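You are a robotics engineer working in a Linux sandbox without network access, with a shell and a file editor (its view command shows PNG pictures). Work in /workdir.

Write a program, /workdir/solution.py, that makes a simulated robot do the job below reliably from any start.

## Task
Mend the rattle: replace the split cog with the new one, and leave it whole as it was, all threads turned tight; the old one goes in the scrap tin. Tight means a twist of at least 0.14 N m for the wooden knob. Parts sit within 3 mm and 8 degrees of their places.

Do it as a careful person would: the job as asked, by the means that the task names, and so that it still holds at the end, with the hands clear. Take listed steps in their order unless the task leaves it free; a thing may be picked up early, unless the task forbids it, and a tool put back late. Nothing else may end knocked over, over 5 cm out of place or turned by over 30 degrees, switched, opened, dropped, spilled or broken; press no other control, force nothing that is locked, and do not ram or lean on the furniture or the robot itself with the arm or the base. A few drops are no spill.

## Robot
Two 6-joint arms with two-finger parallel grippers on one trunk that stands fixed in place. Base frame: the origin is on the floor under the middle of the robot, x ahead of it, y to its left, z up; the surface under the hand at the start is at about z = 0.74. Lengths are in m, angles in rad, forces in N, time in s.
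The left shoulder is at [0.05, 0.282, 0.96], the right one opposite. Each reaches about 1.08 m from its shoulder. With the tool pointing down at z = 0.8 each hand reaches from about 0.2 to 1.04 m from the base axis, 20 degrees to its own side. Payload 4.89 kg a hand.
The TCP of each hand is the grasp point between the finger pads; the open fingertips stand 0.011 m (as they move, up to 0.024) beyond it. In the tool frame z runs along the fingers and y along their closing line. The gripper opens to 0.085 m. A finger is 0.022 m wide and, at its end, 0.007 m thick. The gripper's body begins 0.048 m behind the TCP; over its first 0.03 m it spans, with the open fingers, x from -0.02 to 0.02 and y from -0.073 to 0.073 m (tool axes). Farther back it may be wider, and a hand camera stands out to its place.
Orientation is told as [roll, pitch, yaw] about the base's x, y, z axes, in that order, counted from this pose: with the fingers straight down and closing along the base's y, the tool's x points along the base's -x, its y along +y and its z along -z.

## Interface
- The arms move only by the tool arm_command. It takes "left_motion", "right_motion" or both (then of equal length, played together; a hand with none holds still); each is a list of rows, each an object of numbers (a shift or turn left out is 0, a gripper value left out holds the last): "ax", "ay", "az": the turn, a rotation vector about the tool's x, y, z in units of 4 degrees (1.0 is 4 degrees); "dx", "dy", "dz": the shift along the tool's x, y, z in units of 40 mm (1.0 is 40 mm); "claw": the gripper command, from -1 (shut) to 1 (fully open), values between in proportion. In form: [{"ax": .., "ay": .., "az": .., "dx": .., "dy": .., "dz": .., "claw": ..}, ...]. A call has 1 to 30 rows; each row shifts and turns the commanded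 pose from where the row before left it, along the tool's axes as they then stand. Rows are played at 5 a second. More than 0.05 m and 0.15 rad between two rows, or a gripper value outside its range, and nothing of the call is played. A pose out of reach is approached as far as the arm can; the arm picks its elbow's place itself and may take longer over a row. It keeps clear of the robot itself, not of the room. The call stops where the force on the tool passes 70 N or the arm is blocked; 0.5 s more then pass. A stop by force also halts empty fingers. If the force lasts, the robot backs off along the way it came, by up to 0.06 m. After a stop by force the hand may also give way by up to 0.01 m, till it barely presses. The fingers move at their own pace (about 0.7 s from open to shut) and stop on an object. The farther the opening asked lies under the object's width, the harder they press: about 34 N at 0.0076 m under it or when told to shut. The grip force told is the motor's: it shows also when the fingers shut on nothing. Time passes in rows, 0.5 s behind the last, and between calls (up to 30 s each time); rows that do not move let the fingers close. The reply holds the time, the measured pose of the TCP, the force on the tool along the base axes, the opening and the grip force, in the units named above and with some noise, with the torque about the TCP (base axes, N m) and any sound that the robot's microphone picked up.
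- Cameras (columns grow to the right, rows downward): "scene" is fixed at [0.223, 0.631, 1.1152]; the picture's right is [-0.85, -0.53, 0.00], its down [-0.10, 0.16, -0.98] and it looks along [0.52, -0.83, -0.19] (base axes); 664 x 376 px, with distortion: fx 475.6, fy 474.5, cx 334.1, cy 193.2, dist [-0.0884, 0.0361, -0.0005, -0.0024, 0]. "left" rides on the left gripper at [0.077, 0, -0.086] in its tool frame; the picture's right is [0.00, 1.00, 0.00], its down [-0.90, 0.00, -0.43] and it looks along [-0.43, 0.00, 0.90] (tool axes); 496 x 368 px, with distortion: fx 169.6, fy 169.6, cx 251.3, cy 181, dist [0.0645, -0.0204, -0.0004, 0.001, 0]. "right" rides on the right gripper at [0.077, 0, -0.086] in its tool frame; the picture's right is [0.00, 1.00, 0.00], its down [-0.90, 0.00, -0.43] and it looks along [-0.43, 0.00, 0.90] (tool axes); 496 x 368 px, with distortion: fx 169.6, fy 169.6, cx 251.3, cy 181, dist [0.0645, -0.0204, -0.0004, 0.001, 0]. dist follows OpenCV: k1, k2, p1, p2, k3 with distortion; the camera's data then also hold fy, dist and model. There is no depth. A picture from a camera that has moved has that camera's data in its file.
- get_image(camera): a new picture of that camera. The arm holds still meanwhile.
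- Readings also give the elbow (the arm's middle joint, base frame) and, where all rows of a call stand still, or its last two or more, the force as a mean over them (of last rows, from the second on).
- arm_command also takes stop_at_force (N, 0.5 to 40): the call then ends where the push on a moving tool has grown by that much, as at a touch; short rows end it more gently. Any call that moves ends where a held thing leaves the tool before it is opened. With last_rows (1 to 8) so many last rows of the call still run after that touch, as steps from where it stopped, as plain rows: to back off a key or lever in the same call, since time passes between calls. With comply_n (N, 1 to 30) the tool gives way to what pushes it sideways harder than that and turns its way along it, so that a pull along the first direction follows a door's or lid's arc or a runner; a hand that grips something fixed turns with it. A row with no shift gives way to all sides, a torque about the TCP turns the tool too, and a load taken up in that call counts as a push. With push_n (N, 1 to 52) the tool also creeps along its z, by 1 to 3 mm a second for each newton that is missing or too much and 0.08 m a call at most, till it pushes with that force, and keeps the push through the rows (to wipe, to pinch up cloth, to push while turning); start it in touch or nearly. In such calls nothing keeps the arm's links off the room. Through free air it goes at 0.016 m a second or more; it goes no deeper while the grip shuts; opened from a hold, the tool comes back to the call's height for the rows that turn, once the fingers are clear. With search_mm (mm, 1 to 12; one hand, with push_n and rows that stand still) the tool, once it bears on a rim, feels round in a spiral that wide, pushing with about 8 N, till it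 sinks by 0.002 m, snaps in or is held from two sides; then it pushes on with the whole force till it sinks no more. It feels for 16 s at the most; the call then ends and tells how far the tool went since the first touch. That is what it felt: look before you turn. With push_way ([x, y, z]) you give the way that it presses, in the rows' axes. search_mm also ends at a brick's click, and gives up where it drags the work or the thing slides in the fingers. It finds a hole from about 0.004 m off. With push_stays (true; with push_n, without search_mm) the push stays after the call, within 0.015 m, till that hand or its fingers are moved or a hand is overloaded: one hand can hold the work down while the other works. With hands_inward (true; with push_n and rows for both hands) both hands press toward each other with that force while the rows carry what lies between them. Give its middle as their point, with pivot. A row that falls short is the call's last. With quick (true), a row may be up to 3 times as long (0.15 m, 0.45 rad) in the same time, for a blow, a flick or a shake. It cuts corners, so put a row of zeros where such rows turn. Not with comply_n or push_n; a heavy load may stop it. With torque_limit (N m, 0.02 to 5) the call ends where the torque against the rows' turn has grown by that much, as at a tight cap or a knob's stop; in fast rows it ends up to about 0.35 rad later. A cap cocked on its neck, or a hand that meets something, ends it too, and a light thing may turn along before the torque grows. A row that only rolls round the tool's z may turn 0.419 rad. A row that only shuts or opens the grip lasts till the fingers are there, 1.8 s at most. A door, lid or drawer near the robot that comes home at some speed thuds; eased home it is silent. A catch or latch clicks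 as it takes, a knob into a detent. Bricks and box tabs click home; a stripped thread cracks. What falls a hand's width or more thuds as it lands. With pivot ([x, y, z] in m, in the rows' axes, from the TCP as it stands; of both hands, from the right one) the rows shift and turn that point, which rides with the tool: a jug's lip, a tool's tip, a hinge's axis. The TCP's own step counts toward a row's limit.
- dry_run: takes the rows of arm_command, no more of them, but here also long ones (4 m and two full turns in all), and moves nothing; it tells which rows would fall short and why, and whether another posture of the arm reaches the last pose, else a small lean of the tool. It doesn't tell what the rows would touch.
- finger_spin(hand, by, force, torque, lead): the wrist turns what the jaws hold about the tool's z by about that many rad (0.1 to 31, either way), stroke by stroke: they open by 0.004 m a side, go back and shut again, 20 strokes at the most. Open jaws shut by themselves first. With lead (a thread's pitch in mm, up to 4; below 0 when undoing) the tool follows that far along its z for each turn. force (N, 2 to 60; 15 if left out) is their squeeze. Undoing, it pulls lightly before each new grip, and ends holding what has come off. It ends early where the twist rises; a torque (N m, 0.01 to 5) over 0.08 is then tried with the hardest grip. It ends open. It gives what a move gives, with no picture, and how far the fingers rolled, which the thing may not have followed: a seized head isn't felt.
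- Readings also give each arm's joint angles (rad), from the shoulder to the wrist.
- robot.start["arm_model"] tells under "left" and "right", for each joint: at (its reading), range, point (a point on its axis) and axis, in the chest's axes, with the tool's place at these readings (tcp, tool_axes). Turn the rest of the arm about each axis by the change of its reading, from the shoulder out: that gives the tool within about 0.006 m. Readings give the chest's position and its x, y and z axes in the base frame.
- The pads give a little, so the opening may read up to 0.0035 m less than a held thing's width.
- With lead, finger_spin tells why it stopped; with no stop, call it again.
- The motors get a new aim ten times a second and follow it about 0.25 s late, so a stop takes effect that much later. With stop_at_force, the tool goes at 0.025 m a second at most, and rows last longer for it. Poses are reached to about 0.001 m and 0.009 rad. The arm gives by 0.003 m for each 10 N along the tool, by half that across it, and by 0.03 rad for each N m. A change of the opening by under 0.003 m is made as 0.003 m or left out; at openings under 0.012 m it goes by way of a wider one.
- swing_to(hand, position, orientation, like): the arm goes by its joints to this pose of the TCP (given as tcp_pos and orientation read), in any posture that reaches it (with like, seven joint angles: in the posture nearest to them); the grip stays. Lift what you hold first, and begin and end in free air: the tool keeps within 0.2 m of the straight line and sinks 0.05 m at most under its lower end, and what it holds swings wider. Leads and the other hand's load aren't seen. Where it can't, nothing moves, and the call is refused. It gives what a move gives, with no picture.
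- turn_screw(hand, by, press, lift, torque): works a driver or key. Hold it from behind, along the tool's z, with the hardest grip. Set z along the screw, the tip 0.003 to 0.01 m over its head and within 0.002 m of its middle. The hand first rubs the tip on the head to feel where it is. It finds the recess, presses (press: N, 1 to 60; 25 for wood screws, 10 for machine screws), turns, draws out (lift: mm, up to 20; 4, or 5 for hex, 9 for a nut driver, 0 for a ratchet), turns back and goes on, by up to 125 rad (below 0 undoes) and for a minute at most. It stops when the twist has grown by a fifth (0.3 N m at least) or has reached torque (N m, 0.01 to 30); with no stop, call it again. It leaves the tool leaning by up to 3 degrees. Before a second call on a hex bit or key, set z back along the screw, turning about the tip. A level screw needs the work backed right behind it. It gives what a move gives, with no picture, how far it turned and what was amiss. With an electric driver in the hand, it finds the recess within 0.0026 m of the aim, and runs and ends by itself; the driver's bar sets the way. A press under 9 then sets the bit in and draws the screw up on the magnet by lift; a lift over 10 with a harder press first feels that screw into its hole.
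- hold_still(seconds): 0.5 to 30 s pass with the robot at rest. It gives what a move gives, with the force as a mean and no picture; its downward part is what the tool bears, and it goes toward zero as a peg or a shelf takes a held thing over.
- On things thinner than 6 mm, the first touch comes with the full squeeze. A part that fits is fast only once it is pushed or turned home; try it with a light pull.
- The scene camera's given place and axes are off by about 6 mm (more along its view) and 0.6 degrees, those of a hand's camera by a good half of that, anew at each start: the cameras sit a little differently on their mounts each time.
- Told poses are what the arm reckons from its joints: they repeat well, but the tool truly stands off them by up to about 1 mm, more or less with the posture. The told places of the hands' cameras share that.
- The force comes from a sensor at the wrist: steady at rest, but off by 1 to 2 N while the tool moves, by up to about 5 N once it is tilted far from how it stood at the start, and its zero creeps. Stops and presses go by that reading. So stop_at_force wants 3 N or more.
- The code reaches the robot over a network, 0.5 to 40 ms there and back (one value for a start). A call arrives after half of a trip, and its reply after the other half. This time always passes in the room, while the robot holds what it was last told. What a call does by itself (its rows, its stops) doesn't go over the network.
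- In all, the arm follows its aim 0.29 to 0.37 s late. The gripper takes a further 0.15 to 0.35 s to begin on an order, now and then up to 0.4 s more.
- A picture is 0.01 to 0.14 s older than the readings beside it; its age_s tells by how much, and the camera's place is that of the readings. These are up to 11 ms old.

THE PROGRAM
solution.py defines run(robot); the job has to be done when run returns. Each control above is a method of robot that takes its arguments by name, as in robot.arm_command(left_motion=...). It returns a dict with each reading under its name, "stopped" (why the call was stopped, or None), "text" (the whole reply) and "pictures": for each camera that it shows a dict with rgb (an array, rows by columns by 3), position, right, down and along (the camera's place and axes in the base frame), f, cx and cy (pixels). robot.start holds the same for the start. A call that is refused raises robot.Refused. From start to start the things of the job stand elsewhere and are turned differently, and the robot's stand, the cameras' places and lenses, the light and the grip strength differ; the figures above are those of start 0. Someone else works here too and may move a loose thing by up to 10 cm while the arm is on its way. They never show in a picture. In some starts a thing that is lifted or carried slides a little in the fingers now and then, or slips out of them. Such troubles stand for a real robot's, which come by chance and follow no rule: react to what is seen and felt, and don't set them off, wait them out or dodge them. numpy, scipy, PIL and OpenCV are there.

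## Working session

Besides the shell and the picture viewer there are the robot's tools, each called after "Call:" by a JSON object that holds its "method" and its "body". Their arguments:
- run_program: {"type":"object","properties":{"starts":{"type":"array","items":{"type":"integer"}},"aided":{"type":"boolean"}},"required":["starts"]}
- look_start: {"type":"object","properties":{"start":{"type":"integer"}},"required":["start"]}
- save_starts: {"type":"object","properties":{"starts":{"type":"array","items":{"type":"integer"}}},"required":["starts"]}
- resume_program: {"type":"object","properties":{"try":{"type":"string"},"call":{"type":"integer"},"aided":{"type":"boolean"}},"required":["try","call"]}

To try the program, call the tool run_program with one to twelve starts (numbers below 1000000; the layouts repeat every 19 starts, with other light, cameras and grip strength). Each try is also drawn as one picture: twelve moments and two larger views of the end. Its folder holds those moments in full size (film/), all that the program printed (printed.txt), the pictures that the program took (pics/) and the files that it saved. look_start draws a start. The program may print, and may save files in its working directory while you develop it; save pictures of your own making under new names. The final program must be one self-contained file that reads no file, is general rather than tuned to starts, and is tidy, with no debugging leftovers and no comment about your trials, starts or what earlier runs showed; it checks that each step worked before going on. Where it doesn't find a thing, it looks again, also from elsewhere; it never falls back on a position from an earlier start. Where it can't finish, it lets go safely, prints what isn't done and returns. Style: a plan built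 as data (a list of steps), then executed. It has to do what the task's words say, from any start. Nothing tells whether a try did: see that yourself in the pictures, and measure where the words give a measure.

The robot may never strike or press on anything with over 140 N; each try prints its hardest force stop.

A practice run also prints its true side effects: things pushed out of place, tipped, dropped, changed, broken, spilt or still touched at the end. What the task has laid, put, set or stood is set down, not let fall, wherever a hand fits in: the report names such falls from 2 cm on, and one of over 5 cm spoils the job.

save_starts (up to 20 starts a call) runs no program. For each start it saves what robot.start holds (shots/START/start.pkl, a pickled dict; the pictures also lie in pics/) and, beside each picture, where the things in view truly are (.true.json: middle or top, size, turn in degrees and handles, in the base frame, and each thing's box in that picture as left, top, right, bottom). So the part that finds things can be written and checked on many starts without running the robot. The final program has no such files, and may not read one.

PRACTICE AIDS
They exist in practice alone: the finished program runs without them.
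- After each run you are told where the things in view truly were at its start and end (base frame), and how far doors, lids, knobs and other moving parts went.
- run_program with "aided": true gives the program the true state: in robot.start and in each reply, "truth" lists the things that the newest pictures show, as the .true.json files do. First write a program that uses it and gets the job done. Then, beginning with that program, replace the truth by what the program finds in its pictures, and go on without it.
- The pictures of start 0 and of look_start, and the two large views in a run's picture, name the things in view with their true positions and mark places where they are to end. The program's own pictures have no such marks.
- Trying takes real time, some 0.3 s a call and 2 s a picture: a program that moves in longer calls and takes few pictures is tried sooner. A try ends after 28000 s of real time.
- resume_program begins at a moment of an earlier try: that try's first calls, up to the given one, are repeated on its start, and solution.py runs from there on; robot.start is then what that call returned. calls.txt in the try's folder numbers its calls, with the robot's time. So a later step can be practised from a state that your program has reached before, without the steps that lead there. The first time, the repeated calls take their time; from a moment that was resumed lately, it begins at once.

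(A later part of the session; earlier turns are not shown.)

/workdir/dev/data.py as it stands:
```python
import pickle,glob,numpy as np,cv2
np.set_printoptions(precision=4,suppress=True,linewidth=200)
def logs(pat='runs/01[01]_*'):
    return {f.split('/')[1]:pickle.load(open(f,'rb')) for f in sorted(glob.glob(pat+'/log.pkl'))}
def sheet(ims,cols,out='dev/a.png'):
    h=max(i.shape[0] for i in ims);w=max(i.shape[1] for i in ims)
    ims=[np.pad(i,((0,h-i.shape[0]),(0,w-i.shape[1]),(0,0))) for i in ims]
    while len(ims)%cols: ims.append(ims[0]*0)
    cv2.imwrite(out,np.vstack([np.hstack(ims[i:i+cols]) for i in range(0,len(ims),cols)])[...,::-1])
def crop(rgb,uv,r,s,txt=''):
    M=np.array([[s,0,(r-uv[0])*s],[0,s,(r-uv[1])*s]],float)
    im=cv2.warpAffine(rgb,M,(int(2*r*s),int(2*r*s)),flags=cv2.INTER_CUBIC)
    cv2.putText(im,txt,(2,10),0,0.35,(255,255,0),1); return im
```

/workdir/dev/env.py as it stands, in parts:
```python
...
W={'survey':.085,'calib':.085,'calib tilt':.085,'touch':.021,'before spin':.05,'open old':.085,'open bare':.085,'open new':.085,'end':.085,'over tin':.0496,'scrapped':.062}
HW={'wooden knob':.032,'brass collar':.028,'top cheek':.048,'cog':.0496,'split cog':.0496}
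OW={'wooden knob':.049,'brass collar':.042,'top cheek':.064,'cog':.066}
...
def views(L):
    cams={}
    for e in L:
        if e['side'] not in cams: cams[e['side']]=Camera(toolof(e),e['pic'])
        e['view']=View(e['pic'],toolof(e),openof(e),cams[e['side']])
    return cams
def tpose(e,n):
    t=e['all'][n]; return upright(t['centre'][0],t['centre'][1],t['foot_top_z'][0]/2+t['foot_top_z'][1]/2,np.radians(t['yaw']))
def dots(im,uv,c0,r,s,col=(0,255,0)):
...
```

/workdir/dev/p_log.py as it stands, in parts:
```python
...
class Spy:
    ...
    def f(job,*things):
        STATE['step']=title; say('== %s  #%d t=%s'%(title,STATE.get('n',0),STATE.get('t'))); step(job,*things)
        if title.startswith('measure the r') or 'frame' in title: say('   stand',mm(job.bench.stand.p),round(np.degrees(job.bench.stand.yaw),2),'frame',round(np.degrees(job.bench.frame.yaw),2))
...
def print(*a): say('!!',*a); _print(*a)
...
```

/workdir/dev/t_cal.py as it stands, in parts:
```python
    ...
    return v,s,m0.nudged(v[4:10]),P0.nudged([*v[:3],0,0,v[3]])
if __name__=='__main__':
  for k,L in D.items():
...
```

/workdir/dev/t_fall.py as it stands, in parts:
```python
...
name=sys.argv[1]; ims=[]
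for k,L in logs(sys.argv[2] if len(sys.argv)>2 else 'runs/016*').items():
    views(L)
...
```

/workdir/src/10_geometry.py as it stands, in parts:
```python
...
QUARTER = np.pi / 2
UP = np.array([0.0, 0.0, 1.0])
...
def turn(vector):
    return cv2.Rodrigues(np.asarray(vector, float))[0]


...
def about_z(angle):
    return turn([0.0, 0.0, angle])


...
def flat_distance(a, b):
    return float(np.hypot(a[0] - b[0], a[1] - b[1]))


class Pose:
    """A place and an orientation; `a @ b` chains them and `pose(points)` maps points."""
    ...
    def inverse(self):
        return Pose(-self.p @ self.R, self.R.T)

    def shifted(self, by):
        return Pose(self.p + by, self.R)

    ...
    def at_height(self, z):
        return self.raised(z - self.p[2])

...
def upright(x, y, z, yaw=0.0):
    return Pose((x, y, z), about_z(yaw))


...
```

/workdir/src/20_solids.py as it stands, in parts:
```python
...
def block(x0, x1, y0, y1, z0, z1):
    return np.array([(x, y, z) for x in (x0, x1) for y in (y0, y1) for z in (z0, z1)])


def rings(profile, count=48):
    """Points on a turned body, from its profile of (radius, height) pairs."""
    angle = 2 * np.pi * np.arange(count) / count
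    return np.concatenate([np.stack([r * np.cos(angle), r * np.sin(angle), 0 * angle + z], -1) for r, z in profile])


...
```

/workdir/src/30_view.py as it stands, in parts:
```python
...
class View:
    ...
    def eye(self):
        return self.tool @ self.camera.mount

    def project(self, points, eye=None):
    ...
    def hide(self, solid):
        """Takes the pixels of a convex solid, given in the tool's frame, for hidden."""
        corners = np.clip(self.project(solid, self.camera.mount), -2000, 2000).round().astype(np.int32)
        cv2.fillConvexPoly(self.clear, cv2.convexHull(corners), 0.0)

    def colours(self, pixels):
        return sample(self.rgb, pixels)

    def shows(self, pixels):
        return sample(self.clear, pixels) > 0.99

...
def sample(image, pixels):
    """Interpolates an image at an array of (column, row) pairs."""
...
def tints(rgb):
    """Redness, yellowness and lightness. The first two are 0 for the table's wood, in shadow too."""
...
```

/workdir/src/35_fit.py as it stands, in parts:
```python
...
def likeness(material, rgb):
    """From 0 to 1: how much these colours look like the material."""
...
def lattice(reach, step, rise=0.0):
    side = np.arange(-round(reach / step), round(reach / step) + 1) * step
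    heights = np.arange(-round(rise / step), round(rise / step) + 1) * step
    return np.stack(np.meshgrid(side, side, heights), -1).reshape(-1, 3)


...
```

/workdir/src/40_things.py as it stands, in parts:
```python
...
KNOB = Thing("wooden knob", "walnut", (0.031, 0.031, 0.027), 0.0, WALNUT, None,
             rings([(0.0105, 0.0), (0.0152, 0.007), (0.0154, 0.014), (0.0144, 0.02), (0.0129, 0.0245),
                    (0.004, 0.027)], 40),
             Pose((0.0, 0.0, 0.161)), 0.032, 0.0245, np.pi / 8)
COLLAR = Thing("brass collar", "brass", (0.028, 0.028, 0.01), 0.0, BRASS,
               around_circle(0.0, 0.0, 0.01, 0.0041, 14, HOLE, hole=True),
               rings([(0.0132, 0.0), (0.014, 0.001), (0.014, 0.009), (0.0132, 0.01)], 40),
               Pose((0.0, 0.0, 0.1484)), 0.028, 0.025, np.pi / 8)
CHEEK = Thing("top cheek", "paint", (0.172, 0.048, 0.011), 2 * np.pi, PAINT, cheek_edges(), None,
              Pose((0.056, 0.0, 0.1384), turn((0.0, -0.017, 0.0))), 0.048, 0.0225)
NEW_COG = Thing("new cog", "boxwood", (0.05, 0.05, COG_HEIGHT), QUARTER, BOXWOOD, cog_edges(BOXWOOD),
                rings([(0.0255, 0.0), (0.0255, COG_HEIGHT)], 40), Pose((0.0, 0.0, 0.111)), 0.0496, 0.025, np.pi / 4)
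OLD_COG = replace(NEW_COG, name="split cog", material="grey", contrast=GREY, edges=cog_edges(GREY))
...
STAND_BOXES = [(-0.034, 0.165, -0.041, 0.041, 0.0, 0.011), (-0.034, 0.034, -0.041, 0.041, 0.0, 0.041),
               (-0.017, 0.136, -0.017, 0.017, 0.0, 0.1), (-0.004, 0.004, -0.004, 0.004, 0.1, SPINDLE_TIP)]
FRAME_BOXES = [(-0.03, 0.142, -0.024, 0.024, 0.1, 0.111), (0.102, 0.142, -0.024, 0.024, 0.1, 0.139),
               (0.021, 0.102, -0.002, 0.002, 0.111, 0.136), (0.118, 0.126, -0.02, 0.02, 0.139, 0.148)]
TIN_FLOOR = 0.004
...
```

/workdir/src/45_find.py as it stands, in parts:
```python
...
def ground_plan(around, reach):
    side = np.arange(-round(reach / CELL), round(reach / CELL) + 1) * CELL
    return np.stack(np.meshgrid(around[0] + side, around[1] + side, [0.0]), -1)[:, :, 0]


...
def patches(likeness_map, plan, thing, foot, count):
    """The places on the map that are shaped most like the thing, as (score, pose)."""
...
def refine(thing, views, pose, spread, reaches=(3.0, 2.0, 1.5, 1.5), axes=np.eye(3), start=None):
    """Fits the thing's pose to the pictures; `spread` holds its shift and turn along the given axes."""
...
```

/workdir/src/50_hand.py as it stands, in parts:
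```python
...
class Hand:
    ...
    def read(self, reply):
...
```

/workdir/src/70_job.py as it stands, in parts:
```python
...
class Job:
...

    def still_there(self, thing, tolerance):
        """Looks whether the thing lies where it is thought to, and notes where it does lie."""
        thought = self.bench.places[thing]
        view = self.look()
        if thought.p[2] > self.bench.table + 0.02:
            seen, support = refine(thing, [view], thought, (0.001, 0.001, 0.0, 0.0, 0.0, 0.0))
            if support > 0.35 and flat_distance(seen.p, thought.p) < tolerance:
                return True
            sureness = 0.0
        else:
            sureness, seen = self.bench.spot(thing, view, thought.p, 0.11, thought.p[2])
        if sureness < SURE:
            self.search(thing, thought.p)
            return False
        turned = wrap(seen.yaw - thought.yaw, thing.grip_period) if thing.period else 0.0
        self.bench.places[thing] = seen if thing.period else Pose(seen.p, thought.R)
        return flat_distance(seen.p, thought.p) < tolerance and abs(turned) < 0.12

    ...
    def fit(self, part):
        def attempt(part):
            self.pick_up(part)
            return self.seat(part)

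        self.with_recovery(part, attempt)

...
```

```bash
cd /workdir; cat > dev/tmp_fall.py <<'E'

def middle_of(thing, pose):
    return pose((0.0, 0.0, thing.size[2] / 2))


def newcomers(thing, pairs, origin, around, table, count=3):
    """Level poses at which the thing's colour shows now but did not before, as (score, pose), the best first.

    `pairs` holds an earlier and a present view from each of several places; `origin` is where the thing lay then.
    """
    plan, found = ground_plan(around, 0.4), []
    images = []
    for before, now in pairs:
        earlier = cv2.dilate(likeness(thing.material, before.rgb).astype(np.float32), np.ones((3, 3)))
        if origin is not None:
            cv2.fillConvexPoly(earlier, cv2.convexHull(before.project(origin(thing.solid)).round().astype(np.int32)), 0.0)
        images.append(np.dstack([np.maximum(likeness(thing.material, now.rgb) - earlier, 0.0) * now.clear, now.clear]).astype(np.float32))
    for z in table + np.arange(0.01, 0.2, 0.015):
        fresh, shown = np.moveaxis(sum(sample(image, now.project(plan + z * UP)) for image, (_, now) in zip(images, pairs)), -1, 0)
        found += patches(fresh / np.maximum(shown, 2.0), plan, thing, z - thing.size[2] / 2, count)
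    best = []
    for score, pose in sorted(found, key=lambda entry: -entry[0]):
        if all(flat_distance(pose.p, other.p) > 0.04 for _, other in best):
            best.append((score, pose))
    return best[:count]
E
cat > dev/t_new.py <<'E'
from env import *
import time
TH={'wooden knob':KNOB,'brass collar':COLLAR,'top cheek':CHEEK,'split cog':OLD_COG,'new cog':NEW_COG}
def cases(pat='runs/016*'):
    for k,L in logs(pat).items():
        cams=views(L); m=[e for e in L if e['tag'].startswith('fallen')][0]['mount']; cams['left'].mount=Pose(*m)
        tags=list(dict.fromkeys(e['tag'] for e in L if e['tag'].startswith('fallen')))
        for tag in tags:
            F=[e for e in L if e['tag']==tag]; C=[e for e in L if e['tag']==tag.replace('fallen','close')]
            name=tag[7:].rsplit(' ',1)[0]; n='cog' if name=='new cog' else name
            C=[e for e in C if 'still_there' not in e['by']]
            t=(C or F)[-1]['all'].get(n)
            if t is None or t['centre'][2]<0.7: continue
            t0=[e for e in L if n in e['all']][0]['all'][n]
            yield k[-2:],TH[name],L,F,C,t,upright(*t0['centre'][:2],t0['foot_top_z'][0],np.radians(t0['yaw']))
if __name__=='__main__':
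  for k,thing,L,F,C,t,origin in cases():
    pairs=[(b['view'],e['view']) for b,e in zip(L,F)]; t1=time.time()
    r=newcomers(thing,pairs,origin,np.array(F[3]['tool'][0]),0.74)
    print(k,thing.name.ljust(12),'z%.3f tilt%3d'%(t['centre'][2],t['tilt']),' | '.join('%.2f %s'%(s,np.round((middle_of(thing,p)-t['centre'])*1000).astype(int)) for s,p in r),'%.1fs'%(time.time()-t1))
E
python dev/t_new.py
```

```text
60 wooden knob  z0.922 tilt  0 0.83 [ 0  1 -7] | 0.24 [  18   38 -112] | 0.14 [ -50  -17 -172] 0.6s
60 wooden knob  z0.753 tilt  0 0.45 [-1  4 -3] | 0.12 [ 37 -21 162] | 0.11 [ -8 -39 117] 0.6s
61 wooden knob  z0.922 tilt  0 0.89 [ 0  1 -7] | 0.21 [  20   41 -112] | 0.14 [  25   86 -142] 0.6s
61 wooden knob  z0.753 tilt180 0.88 [-1 -3 12] | 0.17 [  4 -43 132] | 0.11 [ 56 -31 177] 0.6s
61 brass collar z0.745 tilt  0 0.98 [ 1 -2  5] | 0.56 [  4 -44  65] | 0.23 [  4 -94 140] 0.6s
61 top cheek    z0.752 tilt  4 0.93 [ 2 -4 13] | 0.61 [ -8 -44  -2] | 0.61 [ 7 51 -2] 1.3s
61 split cog    z0.765 tilt  4 0.97 [ 1 -2  0] | 0.26 [ 28 -35 120] | 0.10 [ 101 -192   75] 0.4s
62 brass collar z0.754 tilt 90 0.01 [ 393 -312   26] | 0.01 [ 338 -230   -4] | 0.01 [ 348 -285   56] 0.4s
62 top cheek    z0.745 tilt  0 0.85 [1 0 5] | 0.57 [19 45  5] | 0.51 [-24 -43   5] 1.2s
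62 split cog    z0.753 tilt180 0.98 [ 0  1 -3] | 0.20 [ 35  31 147] | 0.08 [ 92 136 102] 0.4s
62 new cog      z0.753 tilt  0 0.93 [ 1 -3 12] | 0.14 [  99 -123   87] | 0.11 [104 -36  87] 0.4s
63 wooden knob  z0.753 tilt  0 0.43 [-1 -2 -3] | 0.27 [-173  190   57] | 0.24 [-151  143   87] 0.4s
63 brass collar z0.745 tilt  0 0.84 [-1 -3  5] | 0.18 [  5 -43 125] | 0.07 [ 37 -73 155] 0.4s
63 top cheek    z0.884 tilt  1 0.97 [-1 -1  1] | 0.62 [ -1 -51   1] | 0.62 [-1 49  1] 1.2s
63 top cheek    z0.745 tilt180 0.97 [2 0 5] | 0.60 [-18 -45   5] | 0.59 [22 45  5] 1.2s
63 split cog    z0.764 tilt  0 0.96 [0 2 1] | 0.67 [ 15 -38  76] | 0.26 [ 30 -83 166] 0.4s
63 new cog      z0.761 tilt159 0.84 [1 0 4] | 0.30 [ 21 -40 124] | 0.14 [  81 -165   79] 0.4s
64 wooden knob  z0.753 tilt180 0.92 [-1  4 -3] | 0.35 [  9 -36  87] | 0.11 [  1 -86 147] 0.4s
64 brass collar z0.745 tilt  0 0.94 [ 0 -4  5] | 0.53 [  3 -44  65] | 0.25 [  3 -94 125] 0.4s
64 top cheek    z0.884 tilt  1 0.98 [0 0 1] | 0.64 [  0 -50   1] | 0.61 [ 0 50  1] 1.3s
64 top cheek    z0.762 tilt 11 0.90 [ 1 -1 18] | 0.61 [ -4  54 -12] | 0.58 [  1 -46   3] 1.3s
64 split cog    z0.760 tilt161 0.95 [-1  1  5] | 0.17 [ 39  11 155] | 0.14 [ 14 -42 170] 0.4s
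64 new cog      z0.753 tilt180 0.91 [ 3  1 12] | 0.36 [43 29 87] | 0.28 [ 95 326  -3] 0.4s
65 wooden knob  z0.756 tilt 90 0.93 [-3  2 -6] | 0.30 [ 20 -33  84] | 0.12 [ 15 -96 159] 0.4s
65 brass collar z0.893 tilt  1 0.88 [ 0 -2  7] | 0.27 [  7  51 -68] | 0.17 [  32  101 -143] 0.4s
65 brass collar z0.745 tilt  0 0.91 [-1 -2  5] | 0.58 [ 16 -40  65] | 0.20 [ 21 -87 125] 0.4s
65 top cheek    z0.745 tilt180 0.82 [ 1 -2  5] | 0.53 [-1 48  5] | 0.49 [ 74 -85 110] 1.3s
65 split cog    z0.753 tilt180 0.97 [ 2 -3 12] | 0.31 [ 42 -20 102] | 0.18 [ 30 -78 162] 0.4s
65 new cog      z0.917 tilt 35 0.93 [ 0  1 -2] | 0.27 [ 10  51 -92] | 0.26 [-130  124 -167] 0.4s
```

```bash
cd /workdir; cat > dev/t2.py <<'E'
from t_new import *
ims=[]
for k,thing,L,F,C,t,origin in cases():
    if (k,thing.name) in(('62','brass collar'),('63','wooden knob')):
        for e in F+C[:3]:
            ims.append(crop(e['pic']['rgb'],e['view'].project(np.array(t['centre'])),45,2,k+e['tag'][:5]))
sheet(ims,6)
E
python dev/t2.py
```

```text
(no output)
```

View /workdir/dev/a.png

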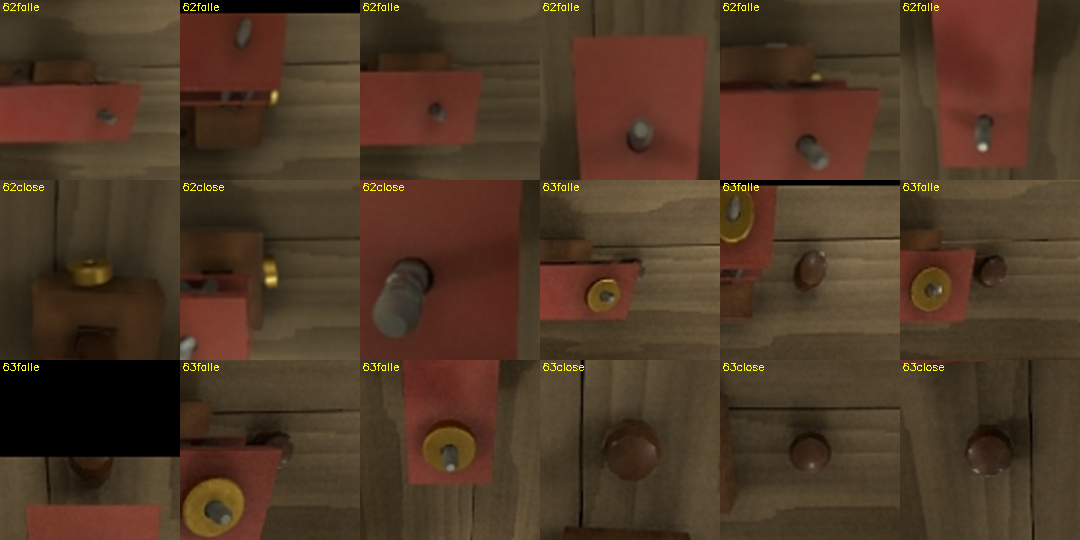

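```bash
cd /workdir; cat > dev/tmp_fall.py <<'E'

def middle_of(thing, pose):
    return pose((0.0, 0.0, thing.size[2] / 2))


def outline_in(view, points):
    return cv2.convexHull(np.clip(view.project(points), -2000, 2000).round().astype(np.int32))


def novelty(thing, before, now, origin):
    earlier = cv2.dilate(likeness(thing.material, before.rgb), np.ones((3, 3)))
    cv2.fillConvexPoly(earlier, outline_in(before, origin(thing.solid)), 0.0)
    return np.maximum(likeness(thing.material, now.rgb) - earlier, 0.0)


def gathered(thing, views, images, plan, heights, screens, count):
    found = []
    for z in heights:
        total, shown = 0.0, 0.0
        for view, image in zip(views, images):
            clear = view.clear.copy()
            for corners in screens:
                if corners[:, 2].max() > z:
                    cv2.fillConvexPoly(clear, outline_in(view, np.maximum(corners, (-9, -9, z))), 0.0)
            pixels = view.project(plan + z * UP)
            total, shown = total + sample(image * clear, pixels), shown + sample(clear, pixels)
        found += patches(total / np.maximum(shown, 2.0), plan, thing, z - thing.size[2] / 2, count)
    best = []
    for score, pose in sorted(found, key=lambda entry: -entry[0]):
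        if all(flat_distance(pose.p, other.p) > 0.04 for _, other in best):
            best.append((score, pose))
    return best[:count]


def leaning(thing, pose, tilt, toward):
    """The pose, tilted about the thing's middle."""
    R = about_z(toward) @ turn((0.0, tilt, 0.0))
    return Pose(middle_of(thing, pose) - R[:, 2] * thing.size[2] / 2, R)


def tumbled(thing, views, guess):
    if thing.body is None:
        starts = [guess, guess @ Pose(R=about_z(np.pi))]
    else:
        starts = [guess] + [leaning(thing, guess, tilt, toward) for tilt, step in ((0.5, 60), (1.05, 45), (QUARTER, 30))
                            for toward in np.radians(np.arange(0, 180 if tilt == QUARTER else 360, step))]
        thing = replace(thing, period=0.0, edges=None)
    fits = []
    for pose in starts:
        for reaches in ((5.0, 4.0, 3.0), (2.0, 1.5, 1.5)):
            pose, support = refine(thing, views, pose, (0.005, 0.005, 0.005, 0.1, 0.1, 0.05), reaches)
        fits.append((support, pose))
    return sorted(fits, key=lambda fit: -fit[0])
E
cat > dev/t3.py <<'E'
from t_new import *
def screens(L):
    t=L[3]['all']['top cheek']; sp=[e for e in L if 'wooden knob' in e['all']][0]['all']['wooden knob']['centre']
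    S=upright(sp[0],sp[1],0.74,-QUARTER); return [S(block(*b)) for b in STAND_BOXES+FRAME_BOXES]
ims=[]
for k,thing,L,F,C,t,origin in cases():
    sc=screens(L); V=[e['view'] for e in F]; t1=time.time()
    r=gathered(thing,V,[novelty(thing,b['view'],e['view'],origin) for b,e in zip(L,F)],ground_plan(F[3]['tool'][0],0.4),0.74+np.arange(0.01,0.2,0.015),sc,3)
    g=r[0][1]; s0=r[0][0]
    if flat_distance(g.p,t['centre'])>0.02: g=upright(*(np.array(t['centre'])-(0,0,thing.size[2]/2)))
    V=[e['view'] for e in C]; m=middle_of(thing,g)
    s1,g2=gathered(thing,V,[likeness(thing.material,v.rgb) for v in V],ground_plan(m,max(thing.size)/2+0.03),m[2]+np.arange(-0.021,0.022,0.003),sc,1)[0]
    fits=tumbled(thing,V,g2); s,p=fits[0]
    print(k,thing.name.ljust(12),'tilt%3d'%t['tilt'],'%.2f (%.2f) -> %.2f'%(s0,r[1][0],s1),np.round((middle_of(thing,g2)-t['centre'])*1000).astype(int),' | '.join('%.2f t%d %s'%(s,np.degrees(p.tilt),np.round((middle_of(thing,p)-t['centre'])*1000).astype(int)) for s,p in fits[:3]),'%.1fs'%(time.time()-t1))
E
python dev/t3.py
```

```text
60 wooden knob  tilt  0 0.83 (0.25) -> 0.89 [-2  1 -1] 0.70 t2 [ 0 -1  0] | 0.64 t19 [ 0 -1  0] | 0.58 t28 [ 0 -1 -1] 0.8s
60 wooden knob  tilt  0 0.56 (0.12) -> 0.93 [-1 -1  0] 0.64 t28 [ 1 -1  1] | 0.62 t22 [1 0 1] | 0.61 t5 [1 0 1] 0.8s
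61 wooden knob  tilt  0 0.89 (0.29) -> 0.90 [ 0 -2 -1] 0.62 t1 [ 0 -1 -1] | 0.58 t20 [ 0 -1  0] | 0.56 t29 [ 1 -1 -1] 0.8s
61 wooden knob  tilt180 0.90 (0.17) -> 0.93 [ 1 -3  3] 0.58 t29 [ 2 -4 15] | 0.53 t57 [ 2 -4 14] | 0.53 t88 [ 2 -4 11] 0.8s
61 brass collar tilt  0 0.98 (0.56) -> 0.98 [1 1 2] 0.78 t23 [ 0 -1  1] | 0.76 t32 [ 0 -1  0] | 0.75 t0 [0 0 0] 0.8s
61 top cheek    tilt  4 0.93 (0.61) -> 0.87 [0 3 4] 0.93 t4 [-1  0  0] | 0.80 t4 [-1  0  0] 1.9s
61 split cog    tilt  4 0.97 (0.26) -> 0.98 [ 1 -2  3] 0.53 t3 [ 0 -1  0] | 0.53 t81 [2 0 2] | 0.51 t61 [ 0 -1 -2] 0.8s
62 brass collar tilt 90 0.01 (0.01) -> 0.68 [0 0 9] 0.41 t68 [-1 -3 -7] | 0.39 t91 [-1 -1  4] | 0.37 t72 [ 0 -1  7] 0.8s
62 top cheek    tilt  0 0.89 (0.57) -> 0.90 [-1  0  8] 1.00 t0 [0 0 2] | 0.78 t0 [0 0 2] 1.9s
62 split cog    tilt180 0.98 (0.20) -> 0.99 [0 1 9] 0.48 t0 [1 0 1] | 0.48 t90 [-2  3 12] | 0.46 t87 [2 1 1] 0.8s
62 new cog      tilt  0 0.93 (0.11) -> 0.94 [ 1 -1  9] 0.53 t91 [1 2 2] | 0.45 t0 [0 0 1] | 0.44 t85 [2 1 0] 0.8s
63 wooden knob  tilt  0 0.54 (0.27) -> 0.97 [-1  1  0] 0.71 t22 [2 0 0] | 0.69 t5 [2 0 0] | 0.68 t89 [2 0 0] 0.8s
63 brass collar tilt  0 0.89 (0.18) -> 0.93 [2 0 2] 0.82 t28 [ 0 -1  1] | 0.81 t31 [1 0 1] | 0.80 t27 [ 1 -1  2] 0.8s
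63 top cheek    tilt  1 0.94 (0.68) -> 0.93 [-1 -1  4] 0.92 t1 [0 0 0] | 0.75 t1 [0 1 0] 1.9s
63 top cheek    tilt180 0.97 (0.60) -> 0.95 [-1  0  5] 0.98 t0 [1 1 1] | 0.77 t0 [1 1 1] 1.9s
63 split cog    tilt  0 0.96 (0.67) -> 0.97 [ 0 -1  4] 0.57 t59 [0 0 0] | 0.53 t59 [ 3  1 -1] | 0.52 t90 [ 2 -1  1] 0.8s
63 new cog      tilt159 0.84 (0.24) -> 0.86 [ 1  0 10] 0.59 t87 [2 2 7] | 0.57 t66 [2 0 2] | 0.55 t59 [0 0 1] 0.7s
64 wooden knob  tilt180 0.93 (0.35) -> 0.91 [-1 -1  9] 0.81 t2 [ 0 -1  3] | 0.78 t19 [ 0 -1  2] | 0.75 t25 [0 0 4] 0.8s
64 brass collar tilt  0 0.94 (0.53) -> 0.94 [0 1 5] 0.88 t3 [1 0 1] | 0.83 t51 [0 0 0] | 0.82 t24 [ 0 -1  2] 0.7s
64 top cheek    tilt  1 0.94 (0.70) -> 0.93 [ 0 -2  4] 0.89 t0 [0 0 0] | 0.75 t0 [0 0 0] 1.8s
64 top cheek    tilt 11 0.93 (0.64) -> 0.94 [1 6 3] 0.97 t10 [0 0 0] | 0.77 t10 [0 0 0] 1.8s
64 split cog    tilt161 0.95 (0.17) -> 0.97 [-1  1  5] 0.55 t87 [0 1 2] | 0.54 t64 [ 0  1 -2] | 0.53 t59 [ 2  0 -1] 0.7s
64 new cog      tilt180 0.91 (0.36) -> 0.94 [ 0 -1  9] 0.47 t70 [ 1 -2  0] | 0.47 t0 [0 0 1] | 0.40 t62 [ 3 -1  8] 0.8s
65 wooden knob  tilt 90 0.93 (0.30) -> 0.99 [ 0 -1  3] 0.68 t91 [-2  1  0] | 0.63 t92 [ 0  0 -1] | 0.60 t27 [0 1 0] 0.7s
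65 brass collar tilt  1 0.88 (0.42) -> 0.87 [0 1 4] 0.81 t2 [0 0 0] | 0.80 t53 [0 0 0] | 0.76 t25 [-1  0  0] 0.7s
65 brass collar tilt  0 0.91 (0.58) -> 0.97 [ 1 -2  2] 0.88 t1 [0 0 0] | 0.88 t7 [0 0 0] | 0.85 t26 [0 0 1] 0.7s
65 top cheek    tilt180 0.89 (0.57) -> 0.91 [1 0 5] 0.99 t0 [0 0 1] | 0.77 t0 [0 0 1] 1.8s
65 split cog    tilt180 0.97 (0.31) -> 0.98 [0 0 9] 0.54 t1 [0 0 1] | 0.53 t66 [0 1 3] | 0.52 t84 [-1  0  5] 0.8s
65 new cog      tilt 35 0.93 (0.43) -> 0.92 [0 1 4] 0.59 t67 [ 2  0 -5] | 0.53 t68 [ 1  0 -3] | 0.51 t32 [0 0 0] 0.8s
```

```bash
cd /workdir; cat >> dev/tmp_fall.py <<'E'

from scipy.optimize import least_squares
AROUND = rings([(1.0, 0.0)], 24)[:, :2]


def extents(thing, view, middle):
    """How far the patch of the thing's colour round this point reaches in the picture, in each direction."""
    centre = view.project(middle)
    reach = view.focal[0] * (np.linalg.norm(thing.size[1:]) / 2 + 0.006) / view.eye.inverse()(middle)[2]
    pixels = centre + lattice(1.1 * reach, 0.33)[:, :2]
    pixels = pixels[np.linalg.norm(pixels - centre, axis=1) < 1.1 * reach]
    pixels = pixels[likeness(thing.material, view.colours(pixels)) > 0.5]
    return np.sort(np.vstack([pixels, [centre] * 4]) @ AROUND.T, 0)[-4]


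def tumbled(thing, views, guess):
    seen = np.concatenate([extents(thing, view, middle_of(thing, guess)) for view in views])

    def posed(values):
        return leaning(thing, guess.shifted(values[:3] / 100), np.hypot(*values[3:5]), np.arctan2(values[4], values[3]))

    def misfit(values):
        points = posed(values)(thing.body)
        return np.concatenate([(view.project(points) @ AROUND.T).max(0) for view in views]) + values[5] - seen

    fits = [least_squares(misfit, [0.0, 0.0, 0.0, *lean, 0.0], loss="cauchy", f_scale=0.5, max_nfev=30, bounds=([-9]*5+[-1], [9]*5+[1]))
            for lean in [(0.01, 0.0), *(0.6 * AROUND[::6]), *(1.4 * AROUND[::4])]]
    return [(fit.cost/len(seen), posed(fit.x), fit.x[5]) for fit in sorted(fits, key=lambda fit: fit.cost)]
E
python - <<'E'
s=open('/workdir/dev/t3.py').read()
s=s.replace("    sc=screens(L);","    if thing is CHEEK: continue\n    sc=screens(L);").replace("s,p=fits[0]","fits=[f for i,f in enumerate(fits) if all(abs(f[1].R[:,2]@g[1].R[:,2])<0.98 for g in fits[:i])]").replace("'%.2f t%d %s'%(s,np.degrees(p.tilt),np.round((middle_of(thing,p)-t['centre'])*1000).astype(int)) for s,p in","'%.3f t%d %s d%.1f'%(s,np.degrees(p.tilt),np.round((middle_of(thing,p)-t['centre'])*1000).astype(int),d) for s,p,d in").replace("'%.2f (%.2f) -> %.2f'%(s0,r[1][0],s1),np.round((middle_of(thing,g2)-t['centre'])*1000).astype(int),","")
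open('/workdir/dev/t3.py','w').write(s)
E
python dev/t3.py
```

```text
60 wooden knob  tilt  0 0.517 t46 [-4 -6  7] d0.7 | 0.522 t62 [-5 -7  9] d0.7 | 0.524 t105 [-5 -7  6] d1.0 0.9s
60 wooden knob  tilt  0 0.153 t1 [ 0 -1  0] d-0.3 | 0.173 t27 [ 0 -1  0] d-0.3 | 0.173 t99 [ 0 -1  0] d-0.6 0.8s
61 wooden knob  tilt  0 0.513 t105 [-4 -4  3] d1.0 | 0.514 t134 [-5 -4  3] d1.0 | 0.521 t29 [-5 -4  4] d0.7 0.8s
61 wooden knob  tilt180 0.340 t35 [ 2 -2  4] d1.0 | 0.349 t38 [ 2 -3  4] d1.0 | 0.353 t52 [ 2 -2  3] d1.0 0.8s
61 brass collar tilt  0 0.034 t3 [0 0 1] d-0.6 0.8s
61 split cog    tilt  4 0.192 t6 [ 0 -2 -1] d-0.9 | 0.196 t18 [ 0 -3  1] d-1.0 | 0.219 t19 [ 0 -2 -1] d-1.0 0.8s
62 brass collar tilt 90 0.270 t81 [0 0 5] d-1.0 | 0.334 t134 [ 0 -1  4] d-1.0 | 0.490 t0 [0 0 9] d-0.0 0.7s
62 split cog    tilt180 0.125 t174 [1 1 2] d-0.4 | 0.186 t46 [0 0 5] d-0.8 | 0.192 t38 [0 1 6] d-0.8 0.7s
62 new cog      tilt  0 0.172 t6 [ 1 -2  1] d0.5 | 0.198 t27 [ 1 -2  3] d0.2 | 0.201 t11 [ 1 -2  4] d-0.2 0.7s
63 wooden knob  tilt  0 0.118 t63 [ 0 -1  0] d-0.2 | 0.121 t10 [ 1  0 -1] d-0.1 | 0.121 t28 [ 1  0 -1] d-0.2 0.8s
63 brass collar tilt  0 0.060 t142 [ 0 -2  2] d0.2 | 0.064 t2 [ 0 -2  2] d-0.1 | 0.075 t18 [ 0 -1  2] d0.1 0.7s
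63 split cog    tilt  0 0.123 t7 [0 0 0] d-1.0 | 0.226 t125 [0 0 0] d-1.0 | 0.230 t45 [0 0 1] d-1.0 0.8s
63 new cog      tilt159 0.313 t22 [ 0 -8  9] d1.0 | 0.323 t134 [-2 -7 13] d1.0 | 0.329 t38 [-2 -6 15] d1.0 0.8s
64 wooden knob  tilt180 0.148 t12 [ 0 -1  4] d-0.3 | 0.161 t3 [ 0 -1  4] d-0.3 | 0.162 t39 [ 0 -1  5] d-0.3 0.8s
64 brass collar tilt  0 0.053 t8 [0 0 2] d-0.5 0.8s
64 split cog    tilt161 0.128 t19 [-1  0  0] d-0.2 | 0.189 t141 [0 0 1] d-0.3 | 0.194 t37 [-1  0  3] d-0.8 0.7s
64 new cog      tilt180 0.129 t3 [0 0 1] d-0.3 | 0.212 t41 [ 1 -1  4] d-1.0 | 0.226 t136 [0 0 5] d-1.0 0.8s
65 wooden knob  tilt 90 0.072 t91 [0 0 0] d-0.8 | 0.091 t15 [-1  0  1] d-0.7 | 0.111 t50 [-1  1  2] d-1.0 0.8s
65 brass collar tilt  1 0.069 t19 [0 1 2] d-0.7 | 0.090 t21 [0 0 1] d-0.7 | 0.095 t3 [0 0 1] d-0.7 0.7s
65 brass collar tilt  0 0.031 t4 [0 0 1] d-0.4 0.8s
65 split cog    tilt180 0.153 t0 [0 0 1] d-0.0 | 0.234 t52 [0 0 3] d-0.3 | 0.240 t43 [-1  1  6] d-0.5 0.7s
65 new cog      tilt 35 0.267 t34 [1 1 1] d-0.5 | 0.310 t31 [1 0 0] d-0.3 | 0.314 t139 [0 1 3] d-0.7 0.7s
```

```bash
cd /workdir; cat >> dev/tmp_fall.py <<'E'


def bore_darkness(pose, views):
    """How much darker than its rim the knob's bore shows in the views that face it."""
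    darkness = [0.0]
    for view in views:
        toward = view.eye.p - pose.p
        if -pose.R[:, 2] @ toward > 0.15 * np.linalg.norm(toward):
            light = tints(view.colours(view.project(pose(rings([(0.001, 0.0), (0.0075, 0.0)], 12)))))[2]
            darkness.append(np.median(light[12:]) - light[:12].mean())
    return darkness
E
cat > dev/t4.py <<'E'
from t_new import *
def screens(L):
    sp=[e for e in L if 'wooden knob' in e['all']][0]['all']['wooden knob']['centre']
    S=upright(sp[0],sp[1],0.74,-QUARTER); return [S(block(*b)) for b in STAND_BOXES+FRAME_BOXES]
def classify(V,p):
    ways=[leaning(KNOB,p,np.pi,0)]+[leaning(KNOB,p,QUARTER,a) for a in np.radians(np.arange(0,360,10))]
    d=[bore_darkness(w,V) for w in ways]; i=int(np.argmax([sum(x) for x in d]))
    return i,np.round(d[i][1:],2),np.round(d[0][1:],2)
for k,thing,L,F,C,t,origin in cases():
    if thing is not KNOB: continue
    sc=screens(L); V=[e['view'] for e in C]; m=np.array(t['centre'])
    s1,g=gathered(thing,V,[likeness(thing.material,v.rgb) for v in V],ground_plan(m,max(thing.size)/2+0.03),m[2]+np.arange(-0.021,0.022,0.003),sc,1)[0]
    if g.p[2]<0.752: g=g.at_height(0.741)
    p,s=refine(KNOB,V,g,(0.002,0.002,0.002 if g.p[2]>.752 else 0,0,0,0))
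    print(k,t['tilt'],np.round((middle_of(KNOB,p)-m)*1000,1),round(s,2),classify(V,p))
neg=[]
for k,L in logs('runs/01[357]_*').items():
    cams=views(L)
    for e in L:
        if e['tag'].startswith('set the knob on') and 'still_there' in e['by']:
            cams['left'].mount=Pose(*e['mount']); t=e['all']['wooden knob']; p=upright(*t['centre'][:2],0.74)
            neg.append(classify([e['view']],p)[1].max())
print(np.array(neg))
E
python dev/t4.py
```

```text
60 0 [-0.2 -0.5 -0.3] 0.68 (4, array([0.05, 0.15], dtype=float32), array([ 0.01, -0.16,  0.15], dtype=float32))
60 0 [ 1.2 -0.8  1.5] 0.57 (33, array([0.21, 0.13], dtype=float32), array([-0.01, -0.17,  0.07], dtype=float32))
61 0 [-0.3 -0.8 -1.1] 0.62 (4, array([0.12, 0.26], dtype=float32), array([-0.02, -0.12,  0.17], dtype=float32))
61 180 [-0.9 -0.1  1.5] 0.47 (0, array([1.47, 0.74, 1.46], dtype=float32), array([1.47, 0.74, 1.46], dtype=float32))
63 0 [1.4 0.3 1.5] 0.67 (33, array([0.19, 0.32], dtype=float32), array([ 0.03, -0.13,  0.06], dtype=float32))
64 180 [ 0.3 -0.6  1.5] 0.73 (0, array([1.7 , 1.99, 1.61], dtype=float32), array([1.7 , 1.99, 1.61], dtype=float32))
65 90 [-0.2 -0.2 -1.5] 0.49 (32, array([0.19, 0.72], dtype=float32), array([ 0.02, -0.09,  0.06], dtype=float32))
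[0.16 0.12 0.11 0.16 0.2  0.15 0.27 0.09 0.26 0.15 0.11 0.11]
```

```bash
cd /workdir; cat > dev/t5.py <<'E'
from env import *
ims=[]
for k,L in logs('runs/01[01]_*').items():
    cams=views(L)
    for e in L:
        if e['tag']=='scrapped':
            t=e['all']['split cog']; ims.append(crop(e['pic']['rgb'],e['view'].project(np.array(t['centre'])),75,1.4,k[-3:]))
print(len(ims)); ims=ims[:6]
for k,L in list(logs('runs/015_*').items())[:6]:
    cams=views(L); e=[e for e in L if 'frame stands' in e['tag']][0]
    t=e['all']['split cog']; ims.append(crop(e['pic']['rgb'],e['view'].project(np.array(t['centre'])),35,3,k[-3:]))
sheet(ims,6)
E
python dev/t5.py
```

```text
8
```

View /workdir/dev/a.png

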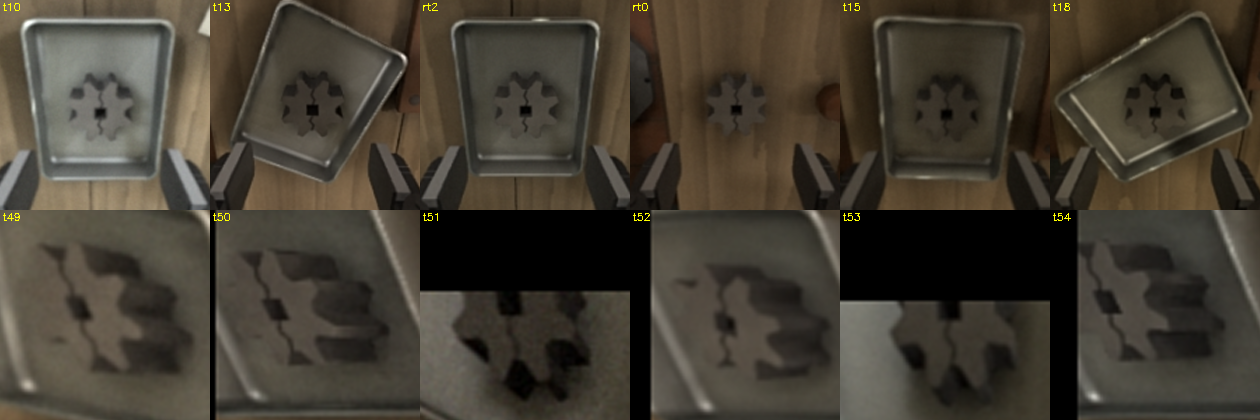

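```bash
cd /workdir; cat >> dev/tmp_fall.py <<'E'


def darkest_in_tin(view, tin):
    floor = lattice(0.052, 0.002)
    floor = floor[np.abs(floor[:, 1]) < 0.037]
    pixels = view.project(tin(floor + TIN_FLOOR * UP))
    light = tints(view.rgb)[2]
    scale = view.focal[0] / np.linalg.norm(view.eye.p - tin.p)
    dip = cv2.morphologyEx(light, cv2.MORPH_BLACKHAT, np.ones((int(0.016 * scale) | 1,) * 2))
    return sample(dip, pixels[view.shows(pixels)])
E
cat > dev/t5.py <<'E'
from env import *
def tinpose(e): 
    t=e['all']['scrap tin']; return upright(*t['centre'][:2],0.74,np.radians(t['yaw']))
pos=[];neg=[]
f=lambda e:np.percentile(darkest_in_tin(e['view'],tinpose(e)),[97,99,100]).round(2).tolist()
for k,L in logs('runs/01[01]_*').items():
    cams=views(L)
    for e in L:
        if e['tag']=='scrapped' and 'scrap tin' in e['all']: pos.append((k[-2:],f(e)))
print(pos)
for k,L in logs('runs/01[45]_*').items():
    cams=views(L); cams['left'].mount=Pose(*L[-1]['mount'])
    for e in L:
        if e['load']=='split cog':
            e['view'].hide(Pose(*e['held'])(OLD_COG.solid*1.1)); neg.append((k[-2:],f(e),f(L[0]) if 'scrap tin' in L[0]['all'] else 0))
print(neg)
E
python dev/t5.py
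```

```text
Traceback (most recent call last):
  File "/workdir/dev/t5.py", line 9, in <module>
    if e['tag']=='scrapped' and 'scrap tin' in e['all']: pos.append((k[-2:],f(e)))
                                                                            ~^^^
  File "/workdir/dev/t5.py", line 5, in <lambda>
    f=lambda e:np.percentile(darkest_in_tin(e['view'],tinpose(e)),[97,99,100]).round(2).tolist()
               ~~~~~~~~~~~~~^^^^^^^^^^^^^^^^^^^^^^^^^^^^^^^^^^^^^^^^^^^^^^^^^^
IndexError: index -1 is out of bounds for axis 0 with size 0
```

```bash
cd /workdir; sed -i 's/np.percentile(darkest_in_tin(e\[.view.\],tinpose(e)),/np.percentile(np.append(darkest_in_tin(e["view"],tinpose(e)),0),/' dev/t5.py; python dev/t5.py
```

```text
[('10', [0.61, 0.81, 1.93]), ('13', [0.63, 1.22, 2.03]), ('t2', [0.55, 0.82, 2.44]), ('t0', [0.0, 0.0, 0.0]), ('15', [0.62, 0.94, 2.22]), ('18', [0.86, 1.08, 1.94]), ('t5', [0.68, 0.94, 1.94]), ('t9', [0.0, 0.0, 0.0])]
[('38', [0.17, 0.2, 0.27], [0.04, 0.07, 0.14]), ('39', [0.11, 0.13, 0.15], [0.06, 0.08, 0.14]), ('40', [0.09, 0.12, 0.23], [0.06, 0.07, 0.09]), ('41', [0.12, 0.17, 0.21], [0.06, 0.07, 0.12]), ('42', [0.17, 0.24, 0.41], [0.07, 0.1, 0.15]), ('44', [0.06, 0.08, 0.12], [0.07, 0.09, 0.14]), ('45', [0.1, 0.16, 0.18], [0.08, 0.1, 0.15]), ('46', [0.09, 0.11, 0.16], [0.09, 0.12, 0.16]), ('47', [0.22, 0.25, 0.29], [0.08, 0.1, 0.16]), ('48', [0.07, 0.1, 0.21], [0.05, 0.09, 0.16]), ('49', [0.14, 0.2, 0.31], [0.05, 0.07, 0.15]), ('50', [0.09, 0.16, 0.24], [0.09, 0.11, 0.15]), ('51', [0.18, 0.26, 0.38], [0.04, 0.06, 0.08]), ('52', [0.15, 0.2, 0.24], [0.07, 0.1, 0.17]), ('53', [0.08, 0.12, 0.18], [0.01, 0.01, 0.02]), ('54', [0.21, 0.23, 0.24], [0.05, 0.08, 0.18]), ('55', [0.09, 0.12, 0.24], [0.07, 0.09, 0.14]), ('56', [0.09, 0.12, 0.16], [0.03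, 0.04, 0.09]), ('57', [0.11, 0.14, 0.18], [0.07, 0.08, 0.12]), ('59', [0.12, 0.17, 0.25], [0.07, 0.09, 0.16])]
```

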